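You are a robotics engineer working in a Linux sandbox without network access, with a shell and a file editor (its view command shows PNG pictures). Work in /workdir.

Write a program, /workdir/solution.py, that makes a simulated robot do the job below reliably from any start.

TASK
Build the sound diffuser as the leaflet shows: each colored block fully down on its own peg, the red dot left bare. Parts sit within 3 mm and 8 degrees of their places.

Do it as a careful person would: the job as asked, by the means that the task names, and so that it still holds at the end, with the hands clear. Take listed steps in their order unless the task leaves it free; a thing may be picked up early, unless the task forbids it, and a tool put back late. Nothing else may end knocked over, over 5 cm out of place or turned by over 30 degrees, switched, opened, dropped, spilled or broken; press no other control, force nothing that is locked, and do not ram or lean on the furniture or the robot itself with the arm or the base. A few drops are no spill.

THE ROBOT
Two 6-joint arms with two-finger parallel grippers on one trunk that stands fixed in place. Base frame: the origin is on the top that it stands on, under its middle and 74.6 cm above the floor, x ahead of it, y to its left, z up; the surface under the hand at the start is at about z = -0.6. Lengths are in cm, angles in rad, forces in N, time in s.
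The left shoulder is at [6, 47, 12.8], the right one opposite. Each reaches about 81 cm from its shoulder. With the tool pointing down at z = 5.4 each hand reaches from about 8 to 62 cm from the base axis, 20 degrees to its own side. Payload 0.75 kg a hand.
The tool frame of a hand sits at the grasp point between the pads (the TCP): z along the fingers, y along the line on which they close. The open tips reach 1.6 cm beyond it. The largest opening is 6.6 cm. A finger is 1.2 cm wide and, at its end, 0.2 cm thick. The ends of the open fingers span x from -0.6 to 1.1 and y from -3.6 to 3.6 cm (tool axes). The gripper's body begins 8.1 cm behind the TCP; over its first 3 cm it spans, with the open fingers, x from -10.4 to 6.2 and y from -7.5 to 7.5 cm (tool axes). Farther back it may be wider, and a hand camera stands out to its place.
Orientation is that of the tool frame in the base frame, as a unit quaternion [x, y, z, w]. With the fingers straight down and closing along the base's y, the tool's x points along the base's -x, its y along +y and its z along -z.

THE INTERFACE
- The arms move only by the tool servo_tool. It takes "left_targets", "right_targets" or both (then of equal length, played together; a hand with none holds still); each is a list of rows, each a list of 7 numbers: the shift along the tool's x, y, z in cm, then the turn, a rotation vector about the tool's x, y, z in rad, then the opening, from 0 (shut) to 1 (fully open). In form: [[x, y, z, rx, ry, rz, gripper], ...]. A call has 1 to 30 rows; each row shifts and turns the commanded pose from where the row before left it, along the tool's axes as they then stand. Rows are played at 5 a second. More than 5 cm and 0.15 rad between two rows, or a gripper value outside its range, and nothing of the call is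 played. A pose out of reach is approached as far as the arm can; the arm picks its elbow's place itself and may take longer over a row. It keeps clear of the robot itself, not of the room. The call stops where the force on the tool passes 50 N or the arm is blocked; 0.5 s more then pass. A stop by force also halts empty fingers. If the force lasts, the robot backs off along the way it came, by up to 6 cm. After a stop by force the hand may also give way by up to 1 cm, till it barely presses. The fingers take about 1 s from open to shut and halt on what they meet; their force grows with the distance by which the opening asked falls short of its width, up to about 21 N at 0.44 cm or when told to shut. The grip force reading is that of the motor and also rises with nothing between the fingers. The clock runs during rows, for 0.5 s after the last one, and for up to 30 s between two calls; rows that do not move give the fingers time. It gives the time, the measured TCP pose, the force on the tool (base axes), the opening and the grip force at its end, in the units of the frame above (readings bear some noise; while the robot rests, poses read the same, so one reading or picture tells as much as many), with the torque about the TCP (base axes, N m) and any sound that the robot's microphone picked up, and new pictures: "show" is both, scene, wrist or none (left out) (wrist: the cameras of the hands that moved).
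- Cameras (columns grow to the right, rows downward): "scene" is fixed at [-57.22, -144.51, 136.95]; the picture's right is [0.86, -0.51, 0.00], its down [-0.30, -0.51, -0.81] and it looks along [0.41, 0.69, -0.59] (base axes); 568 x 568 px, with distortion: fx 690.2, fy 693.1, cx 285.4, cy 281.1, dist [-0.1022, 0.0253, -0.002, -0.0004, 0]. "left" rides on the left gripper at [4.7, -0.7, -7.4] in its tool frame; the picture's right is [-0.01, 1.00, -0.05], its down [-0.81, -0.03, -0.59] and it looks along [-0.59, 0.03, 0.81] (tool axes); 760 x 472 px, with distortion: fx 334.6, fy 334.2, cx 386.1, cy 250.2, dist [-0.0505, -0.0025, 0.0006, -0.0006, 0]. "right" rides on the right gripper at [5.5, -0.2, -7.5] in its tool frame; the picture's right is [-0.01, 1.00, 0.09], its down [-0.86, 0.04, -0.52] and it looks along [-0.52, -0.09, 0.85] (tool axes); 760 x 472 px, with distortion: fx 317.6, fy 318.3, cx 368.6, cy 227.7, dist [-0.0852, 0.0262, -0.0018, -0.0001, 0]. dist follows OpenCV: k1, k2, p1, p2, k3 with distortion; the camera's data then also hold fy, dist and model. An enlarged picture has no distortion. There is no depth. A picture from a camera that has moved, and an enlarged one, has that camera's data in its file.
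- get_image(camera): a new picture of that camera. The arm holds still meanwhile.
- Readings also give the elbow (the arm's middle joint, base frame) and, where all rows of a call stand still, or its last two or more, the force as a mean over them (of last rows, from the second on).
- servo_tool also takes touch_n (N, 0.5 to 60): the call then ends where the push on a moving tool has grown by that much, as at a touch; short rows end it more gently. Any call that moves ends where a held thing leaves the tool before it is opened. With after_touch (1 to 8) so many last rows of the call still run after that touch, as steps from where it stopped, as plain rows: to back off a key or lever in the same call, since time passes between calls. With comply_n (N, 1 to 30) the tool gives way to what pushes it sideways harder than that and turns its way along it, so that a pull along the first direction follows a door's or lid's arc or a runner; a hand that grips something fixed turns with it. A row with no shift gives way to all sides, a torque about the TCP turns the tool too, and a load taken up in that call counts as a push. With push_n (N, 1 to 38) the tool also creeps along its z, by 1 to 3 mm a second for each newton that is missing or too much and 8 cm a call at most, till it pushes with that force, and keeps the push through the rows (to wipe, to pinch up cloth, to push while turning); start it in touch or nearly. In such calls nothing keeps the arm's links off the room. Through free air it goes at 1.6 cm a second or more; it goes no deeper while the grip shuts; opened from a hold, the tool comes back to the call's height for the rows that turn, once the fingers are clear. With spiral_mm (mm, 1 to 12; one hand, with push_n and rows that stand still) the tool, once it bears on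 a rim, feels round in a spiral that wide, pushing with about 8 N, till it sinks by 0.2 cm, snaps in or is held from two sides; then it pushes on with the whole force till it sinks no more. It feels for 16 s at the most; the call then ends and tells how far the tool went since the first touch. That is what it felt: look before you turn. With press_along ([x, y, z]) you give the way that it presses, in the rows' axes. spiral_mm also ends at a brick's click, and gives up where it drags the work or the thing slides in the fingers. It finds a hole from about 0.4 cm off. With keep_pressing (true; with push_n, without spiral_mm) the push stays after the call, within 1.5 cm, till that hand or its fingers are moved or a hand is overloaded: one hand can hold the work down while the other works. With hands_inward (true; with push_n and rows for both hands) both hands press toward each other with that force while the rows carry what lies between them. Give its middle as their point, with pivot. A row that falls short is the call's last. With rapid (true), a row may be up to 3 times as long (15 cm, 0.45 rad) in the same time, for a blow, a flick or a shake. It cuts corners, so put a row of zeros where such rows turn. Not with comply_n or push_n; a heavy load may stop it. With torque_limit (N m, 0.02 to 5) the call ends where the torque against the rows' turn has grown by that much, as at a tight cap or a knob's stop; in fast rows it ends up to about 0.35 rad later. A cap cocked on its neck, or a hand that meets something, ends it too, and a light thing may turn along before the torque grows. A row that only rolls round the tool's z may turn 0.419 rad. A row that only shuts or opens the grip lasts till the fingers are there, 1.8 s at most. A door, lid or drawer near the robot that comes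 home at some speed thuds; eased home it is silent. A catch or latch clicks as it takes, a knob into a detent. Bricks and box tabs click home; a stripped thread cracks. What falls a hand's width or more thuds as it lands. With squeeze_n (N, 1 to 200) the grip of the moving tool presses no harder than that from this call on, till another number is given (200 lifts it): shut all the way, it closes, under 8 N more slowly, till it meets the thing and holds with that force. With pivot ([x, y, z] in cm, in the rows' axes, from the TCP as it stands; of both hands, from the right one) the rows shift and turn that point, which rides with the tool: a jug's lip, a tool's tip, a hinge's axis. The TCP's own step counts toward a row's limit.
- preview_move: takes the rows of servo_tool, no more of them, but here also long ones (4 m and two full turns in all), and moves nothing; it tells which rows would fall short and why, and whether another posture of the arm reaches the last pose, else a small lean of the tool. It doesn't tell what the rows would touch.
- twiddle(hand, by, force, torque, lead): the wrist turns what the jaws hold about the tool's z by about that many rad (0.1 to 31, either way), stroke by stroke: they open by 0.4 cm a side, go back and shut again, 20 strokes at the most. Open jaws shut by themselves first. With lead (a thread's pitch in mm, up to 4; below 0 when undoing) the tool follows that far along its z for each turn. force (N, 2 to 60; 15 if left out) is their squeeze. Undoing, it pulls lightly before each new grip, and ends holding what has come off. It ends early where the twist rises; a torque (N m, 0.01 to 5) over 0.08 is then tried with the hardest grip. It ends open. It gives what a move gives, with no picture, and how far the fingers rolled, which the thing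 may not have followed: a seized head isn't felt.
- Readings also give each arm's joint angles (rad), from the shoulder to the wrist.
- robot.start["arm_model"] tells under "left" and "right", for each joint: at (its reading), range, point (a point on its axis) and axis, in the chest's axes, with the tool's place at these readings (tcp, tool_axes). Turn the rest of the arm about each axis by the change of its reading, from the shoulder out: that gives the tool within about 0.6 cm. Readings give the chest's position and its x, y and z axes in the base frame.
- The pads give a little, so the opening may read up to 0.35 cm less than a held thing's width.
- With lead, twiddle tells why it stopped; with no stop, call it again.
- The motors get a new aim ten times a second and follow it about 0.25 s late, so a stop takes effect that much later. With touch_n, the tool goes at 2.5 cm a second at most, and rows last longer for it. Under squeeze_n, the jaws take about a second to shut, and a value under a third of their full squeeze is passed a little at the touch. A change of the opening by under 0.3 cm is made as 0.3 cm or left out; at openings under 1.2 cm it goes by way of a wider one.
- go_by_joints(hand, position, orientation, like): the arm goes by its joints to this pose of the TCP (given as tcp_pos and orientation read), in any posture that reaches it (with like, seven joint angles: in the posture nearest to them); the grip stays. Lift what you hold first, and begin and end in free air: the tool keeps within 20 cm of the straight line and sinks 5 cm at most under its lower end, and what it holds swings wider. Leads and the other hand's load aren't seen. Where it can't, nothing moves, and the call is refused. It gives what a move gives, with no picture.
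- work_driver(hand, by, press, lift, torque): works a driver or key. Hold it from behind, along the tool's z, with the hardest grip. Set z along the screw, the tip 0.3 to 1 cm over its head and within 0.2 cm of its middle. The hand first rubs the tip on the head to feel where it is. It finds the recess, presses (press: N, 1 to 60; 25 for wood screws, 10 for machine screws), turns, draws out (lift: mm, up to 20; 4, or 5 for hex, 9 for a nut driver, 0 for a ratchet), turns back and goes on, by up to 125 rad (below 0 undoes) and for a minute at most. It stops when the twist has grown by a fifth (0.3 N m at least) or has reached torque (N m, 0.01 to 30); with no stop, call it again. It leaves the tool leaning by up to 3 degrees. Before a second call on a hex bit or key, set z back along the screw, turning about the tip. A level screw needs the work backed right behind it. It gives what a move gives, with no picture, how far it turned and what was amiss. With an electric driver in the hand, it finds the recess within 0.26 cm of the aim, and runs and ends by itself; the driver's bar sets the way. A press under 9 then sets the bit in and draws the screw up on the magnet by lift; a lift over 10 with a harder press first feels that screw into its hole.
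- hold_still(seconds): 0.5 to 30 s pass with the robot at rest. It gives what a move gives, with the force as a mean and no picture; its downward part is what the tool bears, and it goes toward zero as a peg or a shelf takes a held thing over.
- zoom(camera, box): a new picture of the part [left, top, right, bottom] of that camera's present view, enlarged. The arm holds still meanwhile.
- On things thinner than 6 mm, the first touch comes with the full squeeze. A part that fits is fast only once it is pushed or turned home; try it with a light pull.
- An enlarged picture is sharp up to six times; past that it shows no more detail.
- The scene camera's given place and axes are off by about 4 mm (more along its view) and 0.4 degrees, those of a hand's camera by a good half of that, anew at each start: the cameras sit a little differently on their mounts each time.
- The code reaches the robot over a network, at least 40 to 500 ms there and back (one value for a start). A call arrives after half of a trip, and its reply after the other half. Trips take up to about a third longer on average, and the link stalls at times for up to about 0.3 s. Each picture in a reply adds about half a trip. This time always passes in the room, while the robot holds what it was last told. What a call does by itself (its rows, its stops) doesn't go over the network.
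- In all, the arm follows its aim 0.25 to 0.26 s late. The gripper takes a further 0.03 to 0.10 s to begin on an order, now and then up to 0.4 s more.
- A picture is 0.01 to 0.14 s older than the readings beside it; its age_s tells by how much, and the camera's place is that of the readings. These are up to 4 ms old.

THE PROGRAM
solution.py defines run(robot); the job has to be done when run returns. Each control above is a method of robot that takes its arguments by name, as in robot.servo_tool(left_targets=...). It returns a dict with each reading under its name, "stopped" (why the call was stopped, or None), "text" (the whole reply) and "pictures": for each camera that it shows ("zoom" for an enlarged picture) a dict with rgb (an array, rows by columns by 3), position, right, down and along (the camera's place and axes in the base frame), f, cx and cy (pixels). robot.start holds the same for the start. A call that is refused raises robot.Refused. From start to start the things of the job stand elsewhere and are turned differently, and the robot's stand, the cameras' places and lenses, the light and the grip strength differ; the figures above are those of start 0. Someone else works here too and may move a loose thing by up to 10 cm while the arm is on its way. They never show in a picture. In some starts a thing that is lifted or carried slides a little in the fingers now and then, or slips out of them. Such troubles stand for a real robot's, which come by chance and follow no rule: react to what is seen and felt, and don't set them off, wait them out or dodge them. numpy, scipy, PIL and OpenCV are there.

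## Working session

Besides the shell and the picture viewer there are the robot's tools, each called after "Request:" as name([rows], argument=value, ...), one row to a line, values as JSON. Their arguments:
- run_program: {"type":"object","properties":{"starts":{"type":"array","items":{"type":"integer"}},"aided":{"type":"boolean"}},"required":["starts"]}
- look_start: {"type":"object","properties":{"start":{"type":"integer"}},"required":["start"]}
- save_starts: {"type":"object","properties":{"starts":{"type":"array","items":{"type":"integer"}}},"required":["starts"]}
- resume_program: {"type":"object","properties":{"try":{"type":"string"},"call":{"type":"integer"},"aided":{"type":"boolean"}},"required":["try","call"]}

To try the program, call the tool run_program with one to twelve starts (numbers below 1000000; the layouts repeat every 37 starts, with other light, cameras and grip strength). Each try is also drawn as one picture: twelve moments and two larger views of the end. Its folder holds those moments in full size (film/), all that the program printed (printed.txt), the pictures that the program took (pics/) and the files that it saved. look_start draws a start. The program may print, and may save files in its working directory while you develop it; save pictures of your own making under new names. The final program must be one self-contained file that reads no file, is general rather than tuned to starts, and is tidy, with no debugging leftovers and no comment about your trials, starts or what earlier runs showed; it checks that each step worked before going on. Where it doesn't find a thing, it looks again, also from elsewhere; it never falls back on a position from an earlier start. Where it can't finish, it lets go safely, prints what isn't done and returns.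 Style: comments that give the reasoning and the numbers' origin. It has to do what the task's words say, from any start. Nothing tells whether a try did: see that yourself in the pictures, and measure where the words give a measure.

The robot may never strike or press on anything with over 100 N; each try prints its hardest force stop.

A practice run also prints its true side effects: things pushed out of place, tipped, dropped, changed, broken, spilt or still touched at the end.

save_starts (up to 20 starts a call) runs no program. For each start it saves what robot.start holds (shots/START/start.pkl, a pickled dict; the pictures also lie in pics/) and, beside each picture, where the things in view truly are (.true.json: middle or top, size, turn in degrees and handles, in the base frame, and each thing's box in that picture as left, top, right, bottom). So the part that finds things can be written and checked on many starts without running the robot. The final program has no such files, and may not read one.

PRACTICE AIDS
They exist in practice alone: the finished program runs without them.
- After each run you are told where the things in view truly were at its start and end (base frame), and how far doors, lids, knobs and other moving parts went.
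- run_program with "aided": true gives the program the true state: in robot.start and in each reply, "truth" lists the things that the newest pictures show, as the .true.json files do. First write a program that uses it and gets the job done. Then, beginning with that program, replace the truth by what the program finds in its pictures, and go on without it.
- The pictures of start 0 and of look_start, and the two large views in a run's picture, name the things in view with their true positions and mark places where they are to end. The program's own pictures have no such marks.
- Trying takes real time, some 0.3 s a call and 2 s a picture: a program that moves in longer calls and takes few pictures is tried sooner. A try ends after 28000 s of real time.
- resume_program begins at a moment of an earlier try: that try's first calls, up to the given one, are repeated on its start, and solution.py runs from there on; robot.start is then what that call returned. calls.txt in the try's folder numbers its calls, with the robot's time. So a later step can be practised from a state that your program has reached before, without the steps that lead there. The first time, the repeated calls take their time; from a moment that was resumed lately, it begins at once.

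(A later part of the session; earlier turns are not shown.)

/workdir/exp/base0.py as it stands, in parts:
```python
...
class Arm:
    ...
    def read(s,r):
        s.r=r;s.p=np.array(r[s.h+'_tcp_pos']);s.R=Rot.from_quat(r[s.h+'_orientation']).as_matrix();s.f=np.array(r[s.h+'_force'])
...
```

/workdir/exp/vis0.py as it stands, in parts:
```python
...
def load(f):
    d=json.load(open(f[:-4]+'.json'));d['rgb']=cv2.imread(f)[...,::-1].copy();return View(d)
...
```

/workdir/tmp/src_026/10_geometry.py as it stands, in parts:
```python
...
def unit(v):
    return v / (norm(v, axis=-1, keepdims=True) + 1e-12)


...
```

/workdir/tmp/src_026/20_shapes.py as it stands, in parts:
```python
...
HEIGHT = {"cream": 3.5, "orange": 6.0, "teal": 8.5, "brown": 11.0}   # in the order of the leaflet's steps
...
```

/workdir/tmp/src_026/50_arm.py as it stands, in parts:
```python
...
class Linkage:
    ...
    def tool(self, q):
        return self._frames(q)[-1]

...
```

```bash
cd /workdir && cat src/47_track.py src/35_fit.py
```

```text
# ---------------------------------------------------------------- keeping track

def refit_block(views, kind, T, screens, scale, slack, spread, anchor):
    """Fit a block from the pose T. While edges stay unmatched, search by steps up to that spread about the anchor.

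    Returns the share of its edges that was found, and its pose.
    """
    def fitted(guess):
        body = Body(kind, guess)
        fit_body(views, body, screens, scale, slack, (6, 4, 3, 2, 2))
        return edges_found(views, [body], screens, scale)[1], body.T

    best = fitted(T)
    for steps in np.outer((0.25, 1), spread):
        if best[0] < 0.85:
            guesses = stepped(T, anchor, np.random.default_rng(0).normal(0, steps, (3000, 6)))
            depths = [view.expected(screens, scale)[0] + 0.3 for view in views]
            other = fitted(best_pose(views, SHAPES[kind], guesses, scale, steps / 4, anchor, depths)[1])
            best = other if other[0] > best[0] + 0.1 else best
    return best


def is_square(holds):
    """Whether the jaws lie flat on two sides of a block that has this pose, or these, in tool axes."""
    return holds[..., 1, 1] > np.cos(0.1)


def shows_side(eye, hold, scale):
    """Whether the camera sees a side of the held block. Its top alone gives its lean only to about 3 degrees."""
    return abs(apply(inverse(hold), eye.mount[:3, 3])[0]) > BLOCK * scale / 2 + 0.15


def slid_by(before, after, distance):
    """Whether a held block has moved by more than that distance at the pads, or has swung by over 0.1 rad."""
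    return (norm(apply(inverse(after), PADS) - apply(inverse(before), PADS)) > distance
            or norm(difference(after, before)[3:]) > 0.1)


def fit_hold(view, kind, hold, scale):
    """What refit_block() gives for the block in the fingers, in tool axes. It can slide and swing between the pads."""
    tool, view.tool = view.tool, np.eye(4)
    # The jaws centre a block, and mostly they square it up as well.
    squared = pose((0, np.arctan2(hold[0, 2], hold[2, 2]), 0), hold[:3, 3] * (1, 0, 1))
    fits = [refit_block([view], kind, start, [], scale, (0.3, 0.08, 0.3, twist, 0.05, twist),
                        (0.6, 0.03, 0.6, twist, 0.25, twist), apply(inverse(start), PADS))
            for start, twist in [(squared, 0.015)] + ([] if is_square(hold) else [(hold, 0.08)])]
    view.tool = tool
    return max(fits, key=lambda fit: fit[0])


def fit_on_peg(world, views, block):
    """Fit a block that was left on a peg, where it may stand proud or cocked. Returns whether it is there."""
    share, block.T = refit_block(views, block.kind, world.seat(block.cell, block.T),
                                 [body for body in world.bodies() if body is not block], world.scale,
                                 (0.15, 0.15, 0.3, 0.02, 0.02, 0.04), (0.15, 0.15, 0.6, 0.12, 0.12, 0.05), UP)
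    # A fit that sinks into the panel has matched something else.
    return share > 0.5 and block.T[2, 3] > world.seat(block.cell)[2, 3] - 0.35


def seating_error(world, block):
    """How far the middle of a block on a peg lies beside and above its place. A lean counts even if a shift cancels it."""
    half = HEIGHT[block.kind] * world.scale / 2
    off = difference(block.T @ shift(z=half), world.seat(block.cell, block.T) @ shift(z=half))
    return max(norm(off[:2]), norm(off[3:5]) * max(half, 3)), off[2]


def leeway(block):
    """The seating error that is let pass: under half of the task's 3 mm, and more once pressing has been tried."""
    return 0.12 + 0.045 * block.presses


def place_block(world, block, plan):
    """Give a newly found block its state: upright on the table, caught on a peg meant for it, or askew."""
    block.state, block.cell = "askew", None
    if block.T[2, 2] > 0.99 and block.T[2, 3] < world.table + 0.6:
        block.T, block.state = pose(yaw_of(block.T) * UP, (*block.middle(world.scale)[:2], world.table)), "loose"
    for cell in PEG_CELLS:
        off = difference(block.T, world.seat(cell, block.T))
        # Level with the peg's top, the hole has to be well over it; lower down, it must have found the peg.
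        caught = norm(off[:2]) < 0.4 and abs(off[5]) < 0.2 or norm(off[:2]) < 1 and off[2] < 0.7 * PEG_HEIGHT
        if plan[cell] == block.kind and caught and off[2] < 1.5 * PEG_HEIGHT and norm(off[3:5]) < 0.3:
            block.state, block.cell = "proud", cell


def odd_places(world, views, scenes, colour, around):
    """Up to four points in space where the views agree on something of that colour that the world doesn't hold."""
    grid = np.moveaxis(np.mgrid[-20:21, -20:21, 1:18], 0, -1) + (*around[:2], world.table)
    votes = np.zeros(grid.shape[:3])
    for view, (depths, colours) in zip(views, scenes):
        known = np.zeros_like(view.edges)
        known[view.index(visible_edges(view, world.bodies(), world.bodies(), world.scale, spacing=3)[2])] = True
        # A thing is odd by its colour or, like cream on the table, by lying between edges that nothing explains.
        odd = ~grown(~grown(view.edges & ~grown(known, 4) & ~view.blind, 25), 24)
        odd |= ~np.take_along_axis(view.classes, colours[None], 0)[0]
        at = view.index(view.project(grid))
        shown = ~view.blind[at] & (norm(grid - view.camera[:3, 3], axis=-1) < depths[at])
        votes += shown * np.where(view.classes[COLOURS.index(colour)], odd, -1)[at]
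    votes = ndimage.uniform_filter(votes, 3) * (world.room(grid, world.bodies()) > 1)
    places = []
    while len(places) < 4 and votes.max() > 0.8:
        places.append(grid.reshape(-1, 3)[ndimage.gaussian_filter(np.maximum(votes, 0) ** 4, 1).argmax()])
        votes[norm(grid - places[-1], axis=-1) < 4.5] = 0
    return places


def stray_blocks(world, views, colour, around):
    """Blocks of that colour in any attitude, as they may lie after a fall, that roughly fit all the views."""
    shape, scale, random = SHAPES[colour], world.scale, np.random.default_rng(0)
    scenes = [view.expected(world.bodies(), scale) for view in views]
    half, depths = shape.boxes[0, 1] * scale, [scene[0] + 0.3 for scene in scenes]
    for place in odd_places(world, views, scenes, colour, around):
        anchors = random.normal(0, 0.6, (8000, 3)) + np.outer(random.uniform(1.5, 2 * half[2] - 1.5, 8000), UP)
        guesses = poses_through(Rotation.from_quat(random.normal(size=(8000, 4))), anchors, place)
        lowest = guesses[:, 2, 3] + guesses[:, 2, 2] * half[2] - abs(guesses[:, 2, :3]) @ half
        guesses[:, 2, 3] += np.maximum(world.table - lowest, 0)
        yield Body(colour, best_pose(views, shape, guesses, scale, (0.4, 0.4, 0.6, 0.15, 0.15, 0.15), half * UP, depths, 5)[1])


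def overlap(world, block, others):
    """How deep a block would reach into the table or into the other bodies."""
    points = apply(block.T, block.shape.spot_places[:, 0] * world.scale)
    points = np.vstack([points, (points + block.middle(world.scale)) / 2])
    depths = [-box_distance(points, body.T @ pose(at=body.shape.boxes[0, 0] * world.scale), body.shape.boxes[0, 1] * world.scale)
              for body in others]
    return max(np.max(depths), world.table - points[:, 2].min())


def find_missing(world, views, colour, around):
    """The best supported block of that colour that the world doesn't hold yet, or None."""
    flat = (block for view in views for lying in (False, True) for _, block in find_blocks(world, view, colour, lying))
    best, most = None, 12
    for candidates in (flat, stray_blocks(world, views, colour, around)):
        for block in candidates:
            fit_body(views, block, world.bodies(), world.scale, SLACK["askew"])
            votes = support(world, views, block)
            if votes > most and overlap(world, block, world.bodies()) < 0.5:
                best, most = block, votes
        if best and edges_found(views, [best], world.bodies(), world.scale)[1] > 0.8:
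            break
    return best


def find_hole(world, views, block):
    """Turn a block's pose so that its hole is where the views show it, or opposite an end that they show plain."""
    def turned(T, turn):
        return T @ pose(at=middle) @ pose(turn) @ pose(at=-middle)

    def hole_votes(T):
        facing_it = [view for view in views if unit(T[:3, 3] - view.camera[:3, 3]) @ T[:3, 2] > 0.3]
        count, share = edges_found(facing_it, [Body("hole", T)], others, world.scale, spacing=3)
        return count * (share - 0.3)

    middle, others = block.shape.boxes[0, 0] * world.scale, [body for body in world.bodies() if body is not block]
    options = []
    # A cream block is so nearly a cube that any of its axes may have been taken for the short one.
    for turn in np.pi / 2 * np.eye(3)[[2, 0, 1] if block.kind == "cream" else [2]]:
        body = Body(block.kind, turned(block.T, turn))
        fit_body(views, body, others, world.scale, SLACK["askew"])
        share, ends = edges_found(views, [body], others, world.scale)[1], [body.T, turned(body.T, (0, np.pi, 0))]
        votes = [hole_votes(T) for T in ends]
        lead = votes[0] - votes[1]
        likely = 0.1 * (abs(body.T[2, 2]) > 0.99) - max(overlap(world, body, others) - 0.1, 0)
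        options.append((share + likely + max(*votes, 0) / 30, ends[int(lead < 0)], abs(lead) > 3 and max(votes) > -2))
    _, block.T, block.hole_known = max(options, key=lambda option: option[0])


def end_in_sight(world, block, cameras):
    """How squarely each camera place faces an end of the block, where nothing stands between."""
    merits = []
    for way in (-1, 1):
        T, half = block.box(world.scale)
        end = apply(T, way * half * UP)
        sights = unit(cameras - end)
        lines = end + np.linspace(sights, 15 * sights, 15, axis=1)
        merits.append(way * sights @ T[:3, 2] * (world.room(lines, [b for b in world.bodies() if b is not block]).min(1) > 0.3))
    return np.max(merits, axis=0)


def check_panel(world, views):
    """Follow the panel if it has been moved, which someone may do by up to 10 cm."""
    def share():
        return edges_found(views, [world.panel] + world.in_state("seated"), world.bodies(), world.scale)

    places, (count, before) = [body.T for body in world.bodies()], share()
    if count > 60 and before < 0.75:
        refind_panel(world, views, 12)
        if share()[1] > max(before + 0.1, 0.45):
            for view in views:
                locate(world, view)
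        else:
            for body, T in zip(world.bodies(), places):
                body.T = T


def revise(world, views, around, plan):
    """Drop the blocks that fresh views don't show where they were, and look for all that are missing."""
    def doubtful(block):
        count, share = edges_found(views, [block], world.bodies(), world.scale)
        if block.state == "seated":        # its lower edges lie in dark gaps, and it doesn't come off by itself
            return count > 60 and share < 0.25
        return block.state != "held" and count > 20 and (share < 0.65 or support(world, views, block) < 0)

    doubted = [block for block in world.blocks if doubtful(block)]
    world.blocks = [block for block in world.blocks if block not in doubted]
    for colour in reversed(HEIGHT):
        while world.missing(colour) and (block := find_missing(world, views, colour, around)):
            find_hole(world, views, block)
            place_block(world, block, plan)
            world.blocks.append(block)
    # Some were only hidden by a block that had fallen in front of them.
    for block in doubted:
        if world.missing(block.kind) and overlap(world, block, world.bodies()) < 0.5 and support(world, views, block) > -5:
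            world.blocks.append(block)
# ---------------------------------------------------------------- fitting models to edges

def unhidden(view, points, bodies, scale):
    """Which points show in the view: inside the picture, beside the fingers and behind none of the bodies."""
    shown = ~view.misses(points, view.index(view.project(points)))
    for body in bodies:
        back = inverse(body.T)
        origin = apply(back, view.camera[:3, 3])
        rays = apply(back, points[shown])[:, None] - origin + 1e-9
        centres, halves = body.shape.boxes[:, 0] * scale - origin, body.shape.boxes[:, 1] * scale - 0.09
        a, b = (centres - halves) / rays, (centres + halves) / rays
        enter, leave = np.minimum(a, b).max(2), np.maximum(a, b).min(2)
        shown[shown] = ~((enter < leave) & (enter < 1) & (leave > 0)).any(1)
    return shown


def visible_edges(view, bodies, screens, scale, spacing=7):
    """Points on the bodies' edges, some pixels apart, that the screens don't hide.

    Returns for each its body's number, its place, its pixel and the edge's direction in the picture.
    """
    parts = []
    for number, body in enumerate(bodies):
        shape = body.shape
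        ends = view.project(apply(body.T, shape.edges[:, :2] * scale))
        counts = np.clip(norm(ends[:, 0] - ends[:, 1], axis=1) / spacing, 0, 50).astype(int)
        points, runs, first, second = shape.sample(counts)
        sight = points * scale - apply(inverse(body.T), view.camera[:3, 3])
        shown, outline = facing(sight, first, second)
        # A rounded edge shows where the line of sight grazes it, or else midway between its faces.
        graze = unit(np.cross(runs, sight))
        graze *= np.sign((graze * (first + second)).sum(1, keepdims=True))
        points = points + shape.rounding * (np.where(outline[:, None], graze, unit(first + second)) - first - second)
        parts.append((np.full(shown.sum(), number), apply(body.T, points[shown] * scale), runs[shown] @ body.T[:3, :3].T))
    owners, points, runs = (np.concatenate(part) for part in zip(*parts))
    shown = unhidden(view, points, screens, scale)
    pixels = view.project(points[shown])
    return owners[shown], points[shown], pixels, unit(view.project((points + 0.01 * runs)[shown]) - pixels)


def edge_equations(view, bodies, screens, scale, reach):
    """Weighted linear equations slope . (shift of a point) = offset, that would bring model edges onto seen ones."""
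    owners, points, pixels, tangents = visible_edges(view, bodies, screens, scale)
    offsets, normals = view.nearest_edges(pixels, tangents, reach)
    slopes = np.stack([((view.project(points + 1e-3 * d) - pixels) * normals).sum(1) / 1e-3 for d in np.eye(3)], 1)
    found = ~np.isnan(offsets)
    # Cauchy weights keep stray edges out. Neighbouring errors are alike, so each counts as a whole pixel.
    weights = 1 / np.hypot(1, offsets[found] * 4 / reach)
    return owners[found], points[found], slopes[found] * weights[:, None], offsets[found] * weights


def about(points, slopes, pivots):
    """The equations' slopes for a shift and a turn about the pivots."""
    return np.hstack([slopes, np.cross(points - pivots, slopes)])


def fit_body(views, body, screens, scale, slack, reaches=(4, 3, 2, 2)):
    """Move one body, by about its slack (cm, rad) at most, until its edges lie on the pictures'."""
    start, centre = body.T, pose(at=body.shape.edges[:, :2].mean((0, 1)) * scale)
    for reach in reaches:
        parts = [edge_equations(view, [body], screens, scale, reach) for view in views]
        _, points, slopes, offsets = (np.concatenate(part) for part in zip(*parts))
        middle = body.T @ centre
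        step = np.linalg.lstsq(np.vstack([about(points, slopes, middle[:3, 3]), np.diag(1 / np.array(slack))]),
                               np.r_[offsets, difference(start @ centre, middle) / slack], rcond=None)[0]
        body.T = moved(middle, step) @ inverse(centre)


# How far (cm, rad) a body may lie from where it is expected. A seated block has the play of its hole.
SLACK = {"loose": np.array([0.15, 0.15, 0.003, 3e-4, 3e-4, 0.03]),
         "seated": np.array([0.05, 0.05, 0.01, 0.002, 0.002, 0.03]),
         "askew": np.array([0.5, 0.5, 0.5, 0.1, 0.1, 0.1]),
         "panel": np.array([0.1, 0.1, 0.003, 1e-4, 1e-4, 0.006])}


def adjust(world, views, reaches, surveying=False):
    """Fit the views' poses and the things' places together; when surveying, also the kit's size and the table.

    Returns for each eye its views and the covariance of their poses.
    """
    bodies = world.landmarks()
    starts, first = [body.T for body in bodies], 6 * len(views)
    size = first + 6 * len(bodies) + 1
    groups = {}
    for i, view in enumerate(views):
        groups.setdefault(view.eye, []).append(i)
    groups = {eye: ([views[i] for i in own], (6 * np.c_[own] + np.arange(6)).ravel()) for eye, own in groups.items()}
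    for reach in reaches:
        normal, pull = np.zeros((size, size)), np.zeros(size)
        origins = np.array([body.T[:3, 3] for body in bodies])
        for i, view in enumerate(views):
            owners, points, slopes, offsets = edge_equations(view, bodies, world.bodies(), world.scale, reach)
            J = np.zeros((len(owners), size))
            J[:, 6 * i:6 * i + 6] = -about(points, slopes, view.tool[:3, 3])
            np.put_along_axis(J, first + 6 * owners[:, None] + np.arange(6), about(points, slopes, origins[owners]), 1)
            J[:, -1] = (slopes * (points - origins[owners])).sum(1) / world.scale
            normal, pull = normal + J.T @ J, pull + J.T @ offsets
        for eye, (own, columns) in groups.items():
            _, mean, covariance = eye.expect(own)
            weight = np.linalg.inv(covariance)
            normal[np.ix_(columns, columns)] += weight
            pull[columns] += weight @ (mean - np.concatenate([difference(v.tool, v.reading) for v in own]))
        for i, (body, start) in enumerate(zip(bodies, starts)):
            J = np.zeros((6, size))
            J[:, first + 6 * i:first + 6 * i + 6] = np.eye(6)
            slack, expected = SLACK[body.state].copy(), start
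            if body is world.panel:
                slack = np.array([3, 3, 1, 1e-4, 1e-4, 0.2]) if surveying else SLACK["panel"]
            elif body.state == "seated":     # it rides on the panel
                expected = world.seat(body.cell, body.T)
                J[:, first:first + 6] = -np.eye(6)
                J[:3, first + 5] = -np.cross(UP, origins[i] - origins[0])
            elif surveying:                  # it stands on the same table as the panel
                slack[[0, 1, 5]], expected = (3, 3, 0.3), shift(z=world.table - starts[0][2, 3]) @ start
                J[2, first + 2] = -1
            J /= slack[:, None]
            normal, pull = normal + J.T @ J, pull + J.T @ (difference(expected, body.T) / slack)
        normal[-1, -1] += 1e2 if surveying else 1e14
        step = np.linalg.solve(normal, pull)
        for view, own in zip(views, step[:first].reshape(-1, 6)):
            view.tool = moved(view.tool, own)
        for body, own in zip(bodies, step[first:-1].reshape(-1, 6)):
            body.T = moved(body.T, own)
        world.scale += step[-1]
    covariance = np.linalg.inv(normal)
    return {eye: (own, covariance[np.ix_(columns, columns)]) for eye, (own, columns) in groups.items()}


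def align(world, view, doubt):
    """Coarse search, `doubt` times as wide as the eye expects, for the pose that the known things were seen from."""
    _, mean, covariance = view.eye.expect([view])
    view.tool = moved(view.reading, mean)
    _, points, _, tangents = visible_edges(view, world.landmarks(), world.bodies(), world.scale, spacing=12)
    covariance = doubt ** 2 * (covariance + np.diag((Eye.LOCAL / 2) ** 2))
    weight = np.linalg.inv(covariance)

    def merit(steps, blur):
        match = view.edge_match(view.project(displaced(points, steps, view.tool[:3, 3])), tangents, blur)
        return match.sum(1) - ((steps @ weight) * steps).sum(1)

    if len(points) > 15:
        view.tool = moved(view.tool, climb(merit, covariance, (8, 5, 3.5, 2.5, 1.5)))


def edges_found(views, bodies, screens, scale, spacing=7):
    """How many of the bodies' edge points should show in the views, and the share that does."""
    found = []
    for view in views:
        _, _, pixels, tangents = visible_edges(view, bodies, screens, scale, spacing)
        found.extend((abs(view.nearest_edges(pixels, tangents, 2)[0]) < 1.2) & (view.edge_match(pixels, tangents, 2) > 0.3))
    return len(found), sum(found) / max(len(found), 1)


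def evidence(view, body, screens, scale):
    """What edges_found() gives for one body in one view, and the share of its spots that have their colour."""
    spots, normals = apply(body.T, body.shape.spot_places[:, 0] * scale), body.shape.spot_places[:, 1] @ body.T[:3, :3].T
    shown = ((unit(spots - view.camera[:3, 3]) * normals).sum(1) < -0.15) & unhidden(view, spots, screens, scale)
    right = view.classes[(body.shape.spot_colours[shown], *view.index(view.project(spots[shown])))]
    return *edges_found([view], [body], screens, scale), right.mean() if len(right) > 3 else np.nan
```

```bash
cd /workdir && cat src/55_room.py; cat tmp/pr2.py; cat tmp/pr.py
```

```text
# ---------------------------------------------------------------- keeping clear

# The camera post between the arms (its foot, and its tube, which leans back), the arms' turrets and base plates,
# and the round zone about each turret that the robot keeps its hands out of, as preview_move shows it.
STANDS = [(shift(z=3), np.array([5.0, 5.0, 5.0])),
          (shift(z=7) @ pose((0, -0.235, 0)) @ shift(z=25), np.array([2.5, 2.5, 25])),
          *((shift(6, y, 7), np.array([6.0, 6.0, 8.0])) for y in (47, -47)),
          *((shift(6, y, 0), np.array([10.0, 10.0, 1.0])) for y in (47, -47)),
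          *((pose(k * np.pi / 6 * UP, (6, y, 0)), np.array([11.2, 3.0, 8.3])) for y in (47, -47) for k in range(6))]
# The gripper's rail, both camera brackets and the motor, as boxes (lowest and highest corner) in tool axes.
HAND_BOXES = [((-3, -7.5, -10.1), (3.5, 7.5, -7.2)), ((3.5, -2.5, -10), (7.2, 2.5, -6.3)),
              ((-10.8, -2.4, -14), (-3, 2.4, -9.5)), ((-3.2, -3.2, -20), (3.2, 3.2, -12))]
LINK_RADIUS = 4.0
FINGER_GAP = 1.3       # the jaws open this much wider than a block


def walls(world, leaflet):
    """Where walls may stand: right behind the leaflet and the blocks, and 2 cm beside the arms' base plates."""
    back = max([apply(leaflet[0], np.array([way, 1, 1]) * leaflet[1])[0] for way in (-1, 1)]
               + [block.T[0, 3] + 5 for block in world.blocks])
    return [(shift(x, y), np.full(3, 100.0)) for x, y in ((back + 100, 0), (0, 159), (0, -159))]


def box_points(low, high, spacing=1.8):
    """Points on a box's faces, nearer together than half the width of the thinnest thing around."""
    axes = [np.linspace(a, b, int(np.ceil((b - a) / spacing)) + 1) for a, b in zip(low, high)]
    points = np.array(list(itertools.product(*axes)))
    return points[(np.isclose(points, low) | np.isclose(points, high)).any(1)]


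HAND_BODY = np.vstack([box_points(*box) for box in HAND_BOXES])


def hand_points(opening):
    """The hand's surface in tool axes. The fingers are wedges that widen from their tips at z = 1.6."""
    fingers = [(x, way * (opening / 2 + y), 1.6 - back) for back in (0, 0.6, 1.3, 2.1, 3.1, 4.3, 5.6, 7)
               for x in np.linspace(-0.1 - 0.35 * back, 0.9 + 0.34 * back, 2 + int(back / 2))
               for y in (0, 0.25 + min(0.39 * back, 2.4)) for way in (-1, 1)]
    return np.vstack([fingers, HAND_BODY])


def opening_for(holds, scale):
    """How far the jaws have to open to pass a block that has this pose, or these, in tool axes."""
    return np.minimum(BLOCK * scale * abs(holds[..., 1, :2]).sum(-1) + FINGER_GAP, FULL_OPENING)


def clearances(world, linkage, tools, points, ignore):
    """For each tool pose, the arm's least distance to the things of known shape, and a cost for the clutter.

    The clutter's outline is too rough to forbid anything, so the cost grows with how much of the arm is near it.
    """
    spine = linkage.spine(tools)
    places = np.hstack([points @ np.swapaxes(tools[:, :3, :3], 1, 2) + tools[:, None, :3, 3], spine])
    radii = np.r_[np.zeros(len(points)), np.full(spine.shape[1], LINK_RADIUS)]
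    distance = np.minimum(places[..., 2] - world.table, 8)
    for T, half in world.fixtures + [body.box(world.scale) for body in world.bodies() if body not in ignore]:
        near = (abs(places - T[:3, 3]) < abs(T[:3, :3]) @ half + 6).all(2)
        distance[near] = np.minimum(distance[near], box_distance(places[near], T, half))
    clutter = world.off_clutter(places) - radii
    return (distance - radii).min(1), 1.5 * np.maximum(2 - clutter.min(1), 0) + np.sqrt(np.maximum(1 - clutter, 0).sum(1))


def ascent(linkage, T, height):
    """Stops on the way from the reading T up to a height: straight up as far as the arm gets, then drawn in or leant out."""
    rises = np.linspace(0, max(height - T[2, 3], 0), 25)
    reached = np.cumprod(linkage.margin(np.array([shift(z=rise) @ T for rise in rises])) > 0.03)
    stop, top = shift(z=rises[max(reached.sum() - 1, 0)]) @ T, shift(z=rises[-1]) @ T
    if reached.all():
        return [stop]
    out = unit((T[:3, 3] - linkage.shoulder) * (1, 1, 0))
    changes = sorted(itertools.product(np.arange(-12, 20, 2), np.arange(0, 0.9, 0.15)), key=lambda c: abs(c[0]) + 25 * c[1])
    tops = np.array([moved(top, np.r_[-pull * out, lean * np.cross(out, UP)]) for pull, lean in changes])
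    return [stop, tops[np.minimum(linkage.margin(tops), 0.12).argmax()]]


class Mishap(Exception):
    """A step did not go as planned. The program looks at things again and goes on."""


class Arm:
    """An arm with its camera and the block it holds. Its methods take true tool poses."""

    def __init__(self, robot, side):
        self.drive = Drive(robot, side)
        self.eye, self.linkage = Eye(self.drive, robot.start["pictures"][side]), self.drive.linkage
        self.load, self.hold = None, None          # the block in the fingers, and its pose in tool axes
        self.expected_hold = None                  # where the fit of that pose starts
        self.hold_is_sure = False                  # whether the last picture bore that pose out
        self.has_missed = False                    # whether the block, held like this, has missed its peg
        # Ahead of its own shoulder, the hand is out of the other arm's reach and above everything.
        self.rest = pose(DOWNWARD, (31, 0.96 * self.linkage.shoulder[1], 28))

    @property
    def tool(self):
        return self.eye.true_pose(self.drive.reading)

    @property
    def resting(self):
        return norm(difference(self.rest, self.tool)[:3]) < 5

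    def outline(self, world):
        """Points on the hand and on what it holds, in tool axes."""
        points = hand_points(self.drive.width)
        if self.load:
            half = self.load.box(world.scale)[1]
            points = np.vstack([points, apply(self.hold, box_points(-half, half) + half * UP)])
        return points

    def play(self, readings):
        stopped = self.drive.follow(readings) if readings else "no clear way"
        if stopped:
            raise Mishap(stopped)

    def go(self, T, speed=8.0):
        self.play(straight(self.drive.reading, self.eye.reading_for(T), speed))

    def settle(self, T, within, speed=8.0):
        """Go to a pose in free air, and correct what friction leaves over, down to so many cm sideways."""
        for _ in range(3):
            off = difference(T, self.tool)
            if norm(off[:2]) < within and abs(off[2]) < 0.25 and norm(off[3:]) < within / 8:
                break
            self.go(T, speed)

    def push_down(self, T, least, most, aside=(0, 0), gate=np.inf):
        """Press towards the pose T below, harder step by step. Returns whether the tool came to a firm stop there.

        The force rises to `least` newtons in any case, and to `most` while the tool is short of T or still sinks.
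        A tool that touches down `aside` moves over once friction lets it take a leaning block's top along.
        One that the first 9 N don't get below the height `gate` bears on the wrong thing.
        """
        drive, goal, heights, home = self.drive, self.eye.reading_for(T), [np.inf], False
        for _ in range(25):
            still_aside = np.interp(drive.pressing(), (6, 18), (1, 0)) * np.array(aside)
            if drive.bear_down(shift(*still_aside, drive.reading[2, 3] - goal[2, 3]) @ goal, 5 if drive.pressing() < 12 else 3):
                return False
            heights.append(drive.reading[2, 3] - goal[2, 3])
            home = abs(heights[-1]) < 0.15 and heights[-2] - heights[-1] < 0.05
            # Below T, the fingers are sliding down the block, or have slipped off its top.
            too_low = heights[-1] < (-0.13 if self.load else -0.5)
            self.has_missed = drive.pressing() > 9 and heights[-1] > gate
            # The robot stops itself at a reading of 50 N.
            if drive.pressing() > (least if home else most) or drive.upthrust > most + 8 or too_low or self.has_missed:
                break
        drive.relax()
        if self.has_missed:
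            raise Mishap("the block stands on the top of its peg")
        return home

    def routes(self, goal):
        """Ways up, across and down to a reading, the lowest first.

        For each: all its rows, those that aren't vertical, and the angle by which it cuts into the joints' limits.
        """
        start = self.drive.reading
        lowest, at_ends = max(start[2, 3], goal[2, 3]), min(*self.linkage.margin(np.array([start, goal])), 0)
        for height, turning in itertools.product(np.arange(lowest, max(lowest + 5, 31), 2), ((0, 1), (0.5, 1), (0, 0.5))):
            up, down = ascent(self.linkage, start, height), ascent(self.linkage, goal, height)[::-1]
            across = swing(self.linkage, up[-1], down[0], turning)
            across = (straight(*up) if len(up) > 1 else []) + across + (straight(*down) if len(down) > 1 else [])
            excess = max(at_ends - self.linkage.margin(np.array(across)).min(), 0)
            if excess < 0.1:
                yield straight(start, up[0]) + across + straight(down[-1], goal), across, excess

    def way_to(self, world, T):
        """The lowest way to a pose that leaves 1.5 cm to everything, or else the clearest, or None."""
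        points, options = self.outline(world), []
        # A hand that already is too near to something has to be allowed to leave.
        least = min(0.1, clearances(world, self.linkage, self.tool[None], points, [self.load])[0][0] - 0.1)
        for rows, across, excess in self.routes(self.eye.reading_for(T)):
            tools = [self.eye.true_pose(reading) for reading in across]
            tools += [moved(a, difference(b, a) / 2) for a, b in zip(tools, tools[1:])]
            known, clutter = clearances(world, self.linkage, np.array(tools), points, [self.load])
            if known.min() > least:
                options.append((4 * max(1.5 - known.min(), 0) + clutter.mean() + 30 * excess, rows))
                if options[-1][0] < 0.01:
                    break
        return min(options, key=lambda option: option[0])[1] if options else None

    def travel(self, world, T):
        rows = self.way_to(world, T)
        if rows is None and not self.resting:      # from its resting place the arm has the most ways open
            self.play(self.way_to(world, self.rest))
            rows = self.way_to(world, T)
        self.play(rows)

    def above(self, T, height):
        """The pose straight over T at that height, or as near to it as the arm gets."""
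        return self.eye.true_pose(ascent(self.linkage, self.eye.reading_for(T), height)[0])

    def aimed(self, cameras, target, sideways):
        """Tool poses that put the camera at those places with the target ahead of the fingers."""
        z = unit(target - cameras)
        y = unit(np.cross(sideways, z))
        poses = poses_through(Rotation.from_matrix(np.stack([np.cross(y, z), y, z], -1)), np.zeros(3), cameras)
        rolls = np.array([pose(roll * UP) for roll in (0, 1.4, -1.4, 2.6, -2.6)])
        # The part of the picture that the fingers leave free lies about 0.27 rad off the tool's axis.
        return (poses[:, None] @ rolls @ pose((0, 0.27, 0)) @ pose(at=-self.eye.mount[:3, 3])).reshape(-1, 4, 4)

    def viewpoint(self, target):
        """A pose for a first look at a point of the table: high over everything, and short of the leaflet."""
        foot = self.linkage.shoulder * (1, 1, 0)
        out = np.array([np.clip(target[0] - 3, 20, 38), target[1], 0]) - foot
        cameras = foot + unit(out) * np.clip(norm(out) - 3, 24, 42) + np.outer((38, 34, 30), UP)
        poses = self.aimed(cameras, np.r_[target, 0], out)
        return poses[np.minimum(self.linkage.margin(poses, self.eye.offsets), 0.1).argmax()]

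    def vantage(self, world, target, merit):
        """The free pose facing the target whose camera place has the best merit(places), and that merit."""
        def is_clear(i):
            known, clutter = clearances(world, self.linkage, poses[i:i + 1], self.outline(world), [self.load])
            return known[0] > 2.5 and clutter[0] == 0

        random = np.random.default_rng(0)
        cameras = target + unit(random.normal(UP, (0.5, 0.5, 0), (600, 3))) * random.uniform(28, 36, (600, 1))
        poses = self.aimed(cameras, target, (cameras - self.linkage.shoulder) * (1, 1, 0))
        # A stray block may lie on top of the tallest ones.
        poses = poses[(self.linkage.margin(poses, self.eye.offsets) > 0.1) & (poses[:, 2, 3] > world.table + 21)]
        if len(poses):
            effort = norm(self.linkage.joints(poses) - self.linkage.joints(self.tool), axis=1)
            merits = merit((poses @ self.eye.mount)[:, :3, 3]) - 0.08 * effort
            for i in itertools.islice(filter(is_clear, np.argsort(-merits)), 12):
                if self.way_to(world, poses[i]):
                    return merits[i], poses[i]
        return -np.inf, None
exec(open('/workdir/exp/dev.py').read())
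import re
for run in sys.argv[1:]:
    F,T=pickle.load(open(f'{run}/more.pkl','rb'));R=pickle.load(open(f'{run}/rec.pkl','rb'))[0]
    def tr(n,cell):
        t=T[n];p=[x for x in t if 'diffuser' in x['name']]
        if not p: return None
        p=p[0];s=p['size'][0]/19.8;a=np.radians(p['yaw']);Q=np.array([[np.cos(a),-np.sin(a)],[np.sin(a),np.cos(a)]]);c=p['centre'][:2]+Q@(np.array(cell)-1.5)*4.3*s
        for b in t:
            k=b['name'].split()[0]
            if k in HEIGHT and norm(b['centre'][:2]-c)<1.5: return b['centre'][2]-p['centre'][2]-(.45+HEIGHT[k]/2)*s,b['tilt']
    L=open(f'{run}/trace.txt').read().splitlines();L=[l for l in L if '>>' not in l]
    for i,l in enumerate(L):
        if l.startswith('PRESS') and 'push' in L[i+1] and 'onpeg' in L[i+3] and 'onpeg' in L[i-1]:
            cell=eval(l[l.find('('):]);n=int(L[i+2].split()[0][1:]);a,b=tr(n-1,cell),tr(n,cell);k=l.split()[1]
            if not a or not b: continue
            tool=R[n]['tool'];h=HEIGHT[k]*R[n]['scale'];ex=unit(tool[:2,0]);ey=unit(tool[:2,1])
            def top(l):
                v=np.array(l[l.find('[')+1:-1].split(),float);o=v[:2]+np.array([v[4],-v[3]])/57.3*h;return '%5.2f %5.2f z%5.2f'%(o@ex,o@ey,v[2])
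            last=[t for t in L[i+1].split() if t.count('/')==2][-1]
            if b[1]>=2 or b[0]>.14: print(run[-4:],k[0],'lean %3.0f'%np.degrees(np.arcsin(tool[2,0])),top(L[i-1]),'T %.2f/%2d ->'%a,top(L[i+3]),'T %.2f/%d'%b,last)
            else: print('good',file=sys.stderr)
"""story of one cell with the truth"""
import sys,pickle,re,numpy as np
H={"cream":3.5,"orange":6.0,"teal":8.5,"brown":11.0}
run,cell=sys.argv[1],eval(sys.argv[2]);F,T=pickle.load(open(f'runs/{run}/more.pkl','rb'))
def tr(n):
    t=T[n];p=[x for x in t if 'diffuser' in x['name']]
    if not p: return ''
    p=p[0];s=p['size'][0]/19.8;a=np.radians(p['yaw']);R=np.array([[np.cos(a),-np.sin(a)],[np.sin(a),np.cos(a)]]);c=p['centre'][:2]+R@(np.array(cell)-1.5)*4.3*s
    for b in t:
        k=b['name'].split()[0]
        if k in H and np.linalg.norm(b['centre'][:2]-c)<1.5: return 'TRUE %s z %.2f tilt %d panel %s'%((b['centre'][:2]-c).round(2),b['centre'][2]-p['centre'][2]-(.45+H[k]/2)*s,b['tilt'],p['centre'][:2])
on=False;last=None
for l in open(f'runs/{run}/trace.txt').read().splitlines():
    if l.startswith(('MOVE','PRESS')): on=str(cell) in l
    if l[0]=='v':
        n=int(l.split()[0][1:]);t=tr(n)
        if t and last and not on and t.split('tilt')[1][:3]!=last.split('tilt')[1][:3]: print('   later',n,t)
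        if t and (last or on): last=t
    elif on: print(l[:170],(n,tr(n)) if 'onpeg' in l else '')
```

```bash
cd /workdir && python3 tmp/pr2.py runs/025_* runs/026_* 2>/dev/null; cat src/90_debug.py | sed -n 1,105p | cut -c1-200 | grep -n -i "press\|push" 
```

```text
1092 c lean  10  0.71 -0.00 z 0.52 T 0.53/12 -> -0.09 -0.01 z 0.14 T 0.13/3 0.04/28/34
1092 o lean  10 -0.33 -0.02 z 0.10 T 0.15/ 3 -> -0.31 -0.03 z 0.11 T 0.15/3 0.04/30/31
1092 o lean  10 -0.08 -1.02 z 0.50 T 0.45/10 -> -0.02  0.41 z 0.15 T 0.15/4 0.14/29/29
1092 t lean  10  0.17 -0.31 z 0.09 T 0.16/ 2 -> -0.25  0.04 z 0.06 T 0.06/2 0.05/30/23
1092 b lean   9 -0.00  0.33 z 0.00 T 0.07/ 2 -> -0.37 -0.01 z 0.03 T 0.07/2 0.04/28/33
rt22 c lean  10 -0.11 -0.03 z 0.15 T 0.23/ 3 -> -0.14 -0.04 z 0.11 T 0.13/4 0.18/34/37
rt22 c lean  10  0.60 -0.00 z 0.44 T 0.43/10 ->  0.04 -0.11 z 0.15 T 0.13/2 0.22/36/34
1115 c lean  10 -0.40  0.04 z 0.27 T 0.21/ 8 -> -0.34  0.04 z 0.22 T 0.21/7 0.25/30/41
1115 c lean  10  0.02  0.47 z 0.46 T 0.31/ 9 -> -0.14  0.01 z 0.13 T 0.11/3 0.12/31/35
1115 t lean  10  0.29 -0.19 z 0.13 T 0.02/ 2 -> -0.01  0.14 z 0.07 T 0.02/2 0.12/28/25
1119 b lean  10 -0.02  0.28 z 0.17 T 0.10/ 2 -> -0.01  0.34 z 0.09 T 0.10/2 0.10/30/35
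1123 o lean   9 -0.32  0.02 z 0.12 T 0.12/ 4 -> -0.23  0.01 z 0.13 T 0.02/3 0.14/28/25
1127 c lean  19 -0.82 -0.02 z 0.63 T 0.56/14 -> -0.69  0.01 z 0.60 T 0.56/13 0.46/2/0
1127 c lean  19 -0.69  0.01 z 0.60 T 0.56/13 ->  0.06  0.20 z 0.17 T 0.26/4 0.37/2/0
1130 c lean  19 -0.05 -0.06 z 0.31 T 0.30/ 8 -> -0.20  0.00 z 0.01 T 0.20/4 0.13/30/39
1130 c lean  20 -0.20  0.00 z 0.01 T 0.20/ 4 -> -0.07 -0.00 z 0.22 T 0.20/4 0.12/28/35
1130 o lean  10  0.02 -0.68 z 0.22 T 0.25/ 7 -> -0.14  0.00 z 0.08 T 0.05/2 0.05/29/32
1130 t lean  10 -0.12 -0.55 z 0.19 T 0.20/ 5 -> -0.25  0.15 z 0.11 T 0.10/2 0.09/30/28
1131 c lean  10  0.02  0.05 z 0.27 T 0.19/ 1 -> -0.24  0.00 z 0.20 T 0.09/5 0.23/33/42
1131 c lean  10 -0.24  0.01 z 0.20 T 0.09/ 5 -> -0.20 -0.01 z 0.16 T 0.09/4 0.20/34/42
1131 t lean  10 -0.44 -0.05 z 0.06 T 0.06/ 3 -> -0.47 -0.06 z-0.00 T 0.06/3 0.07/27/42
3:np.set_printoptions(precision=2, suppress=True, linewidth=170)
45:_wrap(Drive, 'bear_down', lambda r, b, d, aim, f: _P.append((d.reading, d.pressing(), d.upthrust, r, aim)))
46:def _apush(r, b, arm, T, *a, **k):
48:    log('  push', *['%.2f/%.0f/%.0f' % (arm.eye.true_pose(p[0])[2, 3] - T[2, 3], p[1], p[2]) for p in _P], 'drift %.2f %.1f' % (norm(D[:, :2], axis=1).max(), 57 * norm(D[:, 3:], axis=1).max()), r, (_P
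49:_wrap(Arm, 'push_down', _apush, lambda *a, **k: _P.clear())
50:_wrap(Job, 'press', None, lambda job, b: log('PRESS', b.kind, b.cell))
```

```bash
cd /workdir && grep -v '^v[0-9]' runs/026_start1127/trace.txt | grep -n -B1 -A4 "PRESS cream" | cut -c1-260 | head -60; sed -n 40,105p src/90_debug.py | cut -c1-220
```

```text
15-  onpeg True [ 0.12 0.02 0.63 -3.46 -13.97 -0.06]
16:PRESS cream (0, 0)
17-  >> stops so far: 1, the hardest at 50 N
18-  push 0.44/2/4 0.40/6/16 0.38/11/21 0.38/16/28 0.37/19/30 0.35/22/38 0.46/2/0 drift 0.98 1.7 False stopped in row 1 (left hand): the force on the tool passed its limit at 50 N (th
19-  onpeg True [ 0.11 0. 0.6 -2.8 -12.03 -0.09]
20:PRESS cream (0, 0)
21-  >> stops so far: 2, the hardest at 50 N
22-  push 0.70/4/-1 0.50/7/4 0.30/11/11 0.29/16/19 0.37/19/25 0.37/22/30 0.37/25/34 0.37/2/0 drift 0.98 1.5 False stopped in row 1 (left hand): the force on the tool passed its limit at 50 N (th
23-  onpeg True [ 0. -0.15 0.17 0.93 0.02 0.11]
24-MOVE left orange loose [31.  -4.6 -0.4] -> (0, 2) [39.3  8.3  1.8] lean 10 cost 0.0 w 6.59
_wrap(Job, 'take', None, _bmove)
def _bput(job, m):
    if m is not getattr(job, 'mv', None): _bmove(job, m)
_wrap(Job, 'insert', None, _bput); _wrap(Job, 'set_down', None, _bput)
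_P = []
_wrap(Drive, 'bear_down', lambda r, b, d, aim, f: _P.append((d.reading, d.pressing(), d.upthrust, r, aim)))
def _apush(r, b, arm, T, *a, **k):
    D = np.array([difference(p[0], p[4]) for p in _P])
    log('  push', *['%.2f/%.0f/%.0f' % (arm.eye.true_pose(p[0])[2, 3] - T[2, 3], p[1], p[2]) for p in _P], 'drift %.2f %.1f' % (norm(D[:, :2], axis=1).max(), 57 * norm(D[:, 3:], axis=1).max()), r, (_P[-1][3] or '')[:80])
_wrap(Arm, 'push_down', _apush, lambda *a, **k: _P.clear())
_wrap(Job, 'press', None, lambda job, b: log('PRESS', b.kind, b.cell))
_sp = fit_on_peg
def fit_on_peg(w, v, b):
    r = _sp(w, v, b)
    if len(v) > 1: return r
    log('  onpeg', r, ' '.join(str(difference(b.T, w.seat(b.cell, b.T)) * _K).split())); return r
_fh = find_hole
def find_hole(w, v, b):
    _fh(w, v, b); log('  found', b.kind, b.middle(w.scale).round(1), 'axis', b.T[:3, 2], 'known', b.hole_known, 'edges %d/%.2f' % edges_found(v, [b], w.bodies(), w.scale), [x.n for x in v])
def _aw(r, b, job, *a):
    w = job.world
    log('WORLD s %.3f' % w.scale, *['%s%s%s' % (c.kind[0], c.state[0], c.middle(w.scale).round(1)) for c in w.bodies() if c.state != 'seated'], 'missing', [w.missing(c) for c in COUNT])
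    pickle.dump((w.fixtures, w.clutter.astype(np.float16)), open('room.pkl', 'wb'))
_wrap(Job, 'survey', _aw); _wrap(Job, 'take_stock', _aw, lambda job, *a: log('STOCK', job.focus))
_F = []
def _afollow(r, b, d, path):
    miss = difference(d.reading, path[-1]); _F.append((d.side, b, path[-1], d.reading, d.band, d._strain(), len(path), d.upthrust, d.grip, r))
    if r or norm(miss[:3]) > 1.5: log('  miss', miss * _K, 'way', difference(path[-1], b)[:3], (r or '')[:90])
_wrap(Drive, 'follow', _afollow, lambda d, path: d.reading)
_SHOVE = 0.0
_DROP, _RND, _play, _ND = 0.0, np.random.default_rng(), Arm.play, [0]
def _dplay(arm, rows):
    if arm.load and len(rows) > 12 and _RND.random() < _DROP and not _ND[0]:
        _ND[0] = 3; _play(arm, rows[:int(len(rows) * _RND.uniform(0.2, 1))]); arm.drive.set_opening(6.6); log('TESTDROP', arm.load.kind, arm.tool[:3, 3])
        raise Mishap('test drop')
    if arm.load and len(rows) > 12: _ND[0] = max(_ND[0] - 1, 0)
    _play(arm, rows)
Arm.play = _dplay
def _shove(job, m):
    w = job.world
    if _RND.random() < _SHOVE:
        a, r = _RND.uniform(0, 6.28), _RND.uniform(2, 8); P = w.panel.T
        D = moved(P, np.array([r * np.cos(a), r * np.sin(a), 0, 0, 0, _RND.normal(0, 0.15)])) @ inverse(P)
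        if min([box_distance(b.T[:3, 3] + UP, D @ w.panel.box(w.scale)[0], w.panel.box(w.scale)[1]) for b in w.in_state('loose', 'askew')], default=9) > 2.5 and m.block.kind in ('cream', 'orange'):
            for b in [w.panel] + w.in_state('seated'): b.T = D @ b.T
            log('TESTSHOVE', difference(w.panel.T, P) * _K)
_wrap(Job, 'insert', None, _shove)
_TRUTH = {}; _SEEN = set()
class _Tap:
    def __init__(s, robot): s._r = robot
    def __getattr__(s, n): return getattr(s._r, n)
    def get_image(s, **k):
        r = s._r.get_image(**k); _TRUTH[_N[0]] = r.get('truth'); return r
    def servo_tool(s, **k):
        r = s._r.servo_tool(**k)
        for l in r['text'].splitlines():
            if not l.startswith(('left_', 'right_', 'time', 'chest', 'stopped')) and l[:25] not in _SEEN: _SEEN.add(l[:25]); log('  >>', l[:200])
        return r
_run = run
def run(robot):
    t = time.time()
    try: _run(_Tap(robot))
    finally:
        pickle.dump((_REC, {k: v for k, v in robot.start.items() if k != 'pictures'}, {c: {k: v for k, v in p.items() if k != 'rgb'} for c, p in robot.start['pictures'].items()}), open('rec.pkl', 'wb'))
        pickle.dump((_F, _TRUTH), open('more.pkl', 'wb'))
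        print('views', _N[0], 'real %.0f cpu %.0f' % (time.time() - t, time.process_time()))
```

```bash
cd /workdir && cat > tmp/pr3.py <<'E'
exec(open('/workdir/exp/dev.py').read())
rows=[]
for run in sys.argv[1:]:
    R=pickle.load(open(f'{run}/rec.pkl','rb'))[0]
    L=open(f'{run}/trace.txt').read().splitlines();L=[l for l in L if '>>' not in l];mode=None
    for i,l in enumerate(L):
        if l.startswith('MOVE'): mode='ins';k=l.split()[2];side=l.split()[1]
        if l.startswith('PRESS'): mode='press'
        if mode=='ins' and l.startswith('  push') and i+2<len(L) and 'onpeg True' in L[i+2]:
            n=int(L[i+1].split()[0][1:]);tool=R[n]['tool'];h=HEIGHT[k]*R[n]['scale']-2.2;ex=unit(tool[:2,0]);ey=unit(tool[:2,1])
            m=L[i+2];v=np.array(m[m.find('[')+1:-1].split(),float);o=v[:2]+np.array([v[4],-v[3]])/57.3*h
            rad=unit(tool[:2,3]-(6,47 if side=='left' else -47));tan=np.array([-rad[1],rad[0]])
            last=[t for t in l.split() if t.count('/')==2][-1].split('/')
            rows.append((k,o@ex,o@ey,o@rad,o@tan,ex@rad,float(last[1]),v[2],np.degrees(np.arcsin(tool[2,0])),norm(v[3:5])))
for k in HEIGHT:
    A=np.array([r[1:] for r in rows if r[0]==k])
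    for name,B in (('easy',A[A[:,5]<16]),('hard',A[A[:,5]>=16])):
        if len(B): print(k,name,len(B),'x y rad tan mean',B[:,:4].mean(0).round(2),'sd',B[:,:4].std(0).round(2),'ex.rad %.2f sd %.2f'%(B[:,4].mean(),B[:,4].std()),'tilt %.1f max %.1f'%(B[:,8].mean(),B[:,8].max()))
E
python3 tmp/pr3.py runs/025_* runs/026_*
```

```text
cream easy 18 x y rad tan mean [-0.02 -0.01 -0.03 -0.01] sd [0.04 0.03 0.04 0.02] ex.rad -0.01 sd 0.67 tilt 0.4 max 2.1
cream hard 46 x y rad tan mean [-0.08 -0.   -0.06 -0.03] sd [0.1  0.04 0.09 0.07] ex.rad 0.31 sd 0.63 tilt 3.2 max 14.4
orange easy 27 x y rad tan mean [-0.03  0.   -0.03 -0.01] sd [0.06 0.02 0.06 0.03] ex.rad 0.04 sd 0.79 tilt 0.5 max 3.6
orange hard 37 x y rad tan mean [-0.19 -0.01 -0.17 -0.03] sd [0.27 0.04 0.17 0.22] ex.rad 0.38 sd 0.63 tilt 3.4 max 12.6
teal easy 22 x y rad tan mean [-0.05 -0.   -0.07 -0.02] sd [0.1  0.03 0.08 0.04] ex.rad 0.31 sd 0.66 tilt 0.6 max 2.9
teal hard 43 x y rad tan mean [-0.16 -0.01 -0.18 -0.03] sd [0.22 0.06 0.12 0.17] ex.rad 0.55 sd 0.50 tilt 2.0 max 6.3
brown easy 20 x y rad tan mean [-0.11  0.   -0.08 -0.03] sd [0.12 0.04 0.11 0.09] ex.rad 0.29 sd 0.68 tilt 0.7 max 3.2
brown hard 28 x y rad tan mean [-0.16 -0.   -0.15 -0.  ] sd [0.21 0.05 0.13 0.18] ex.rad 0.29 sd 0.61 tilt 1.5 max 4.8
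```

```bash
cd /workdir && cat >> tmp/pr3.py <<'E'
print()
for k in HEIGHT:
    A=np.array([r[1:] for r in rows if r[0]==k]);B=A[(A[:,5]>=16)&(A[:,6]>0.15)]
    X=np.c_[np.ones(len(B)),B[:,4]];c=np.linalg.lstsq(X,B[:,0],rcond=None)[0];print(k,len(B),c.round(2),(B[:,0]-X@c).std().round(2))
    print('  ',*['%.1f:%.2f'%(b[4],b[0]) for b in B[np.argsort(B[:,4])]])
E
python3 tmp/pr3.py runs/025_* runs/026_* | tail -9; grep -h "  push" runs/026_start1131/trace.txt | head -12 | cut -c1-200
```

```text
cream 21 [-0.1  -0.06] 0.11
   -1.0:-0.33 -0.9:0.13 -0.6:0.03 0.3:-0.13 0.4:-0.04 0.6:-0.17 0.6:-0.03 0.6:-0.06 0.6:-0.02 0.7:-0.02 0.7:-0.21 0.7:-0.19 0.8:-0.25 0.8:-0.15 0.8:-0.33 0.8:-0.05 0.8:-0.04 0.9:-0.19 0.9:-0.23 0.9:-0.27 0.9:-0.20
orange 13 [-0.22 -0.42] 0.17
   -0.9:0.25 0.6:-0.42 0.6:-0.70 0.6:-0.79 0.6:-0.27 0.7:-0.61 0.7:-0.71 0.8:-0.31 0.8:-0.35 0.8:-0.54 0.9:-0.48 0.9:-0.59 0.9:-0.65
teal 11 [ 0.02 -0.41] 0.18
   -0.8:0.43 0.5:-0.60 0.6:-0.25 0.7:-0.05 0.8:-0.44 0.8:-0.38 0.8:-0.08 0.8:-0.41 0.9:-0.36 0.9:-0.35 1.0:-0.16
brown 6 [-0.12 -0.43] 0.17
   -0.7:0.18 0.7:-0.37 0.7:-0.75 0.7:-0.29 0.8:-0.27 0.9:-0.57
  push 0.84/5/12 0.81/10/15 0.70/14/17 0.65/17/20 0.65/20/24 0.64/23/28 0.53/25/29 drift 0.04 0.4 False 
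  push 0.70/4/9 0.68/9/19 0.64/13/23 0.56/16/27 0.51/19/29 0.43/21/32 0.38/24/31 0.28/26/35 0.23/29/35 0.23/32/39 0.20/34/40 drift 0.44 0.8 False 
  push 0.85/5/13 0.80/10/13 0.67/14/18 0.57/17/19 0.56/20/24 0.51/22/26 0.39/25/31 drift 0.07 0.4 False 
  push 0.38/2/12 0.37/7/14 0.30/11/19 0.25/16/26 0.25/19/28 0.18/21/31 -0.02/23/34 -0.02/26/32 -0.02/29/37 drift 0.26 0.6 True 
  push 0.90/6/9 0.85/10/14 0.72/14/17 0.67/17/23 0.60/19/22 0.57/22/25 0.45/24/28 drift 0.07 0.4 False 
  push 0.52/3/7 0.51/8/15 0.44/12/19 0.32/14/24 0.31/17/24 0.31/20/31 0.31/23/31 0.29/26/32 0.10/27/35 0.10/30/37 drift 0.45 0.8 True 
  push 0.83/5/15 0.73/9/15 0.70/14/20 0.67/17/23 0.59/19/25 0.56/21/27 0.49/24/30 0.28/24/28 drift 0.07 0.4 False 
  push 0.35/2/9 0.33/6/15 0.28/11/18 0.22/15/25 0.22/18/32 0.22/21/31 0.23/24/36 0.23/27/36 0.23/30/40 0.23/33/42 drift 0.23 0.5 False 
  push 0.38/3/4 0.21/6/13 0.21/11/19 0.21/16/24 0.21/19/27 0.21/22/30 0.21/25/36 0.20/28/37 0.20/31/40 0.20/34/42 drift 0.21 0.5 False 
  push 0.91/6/14 0.91/11/24 0.91/16/25 0.54/16/22 0.51/18/28 0.21/19/27 0.03/20/30 0.02/23/40 drift 0.08 0.5 True 
  push 0.88/6/14 0.69/9/16 0.59/13/22 0.52/15/22 0.31/16/25 0.13/17/24 0.02/19/26 0.02/22/30 drift 0.05 0.4 True 
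  push 0.85/5/9 0.68/9/13 0.52/14/17 0.40/16/25 0.29/18/26 0.01/20/34 drift 0.07 0.5 False 
```

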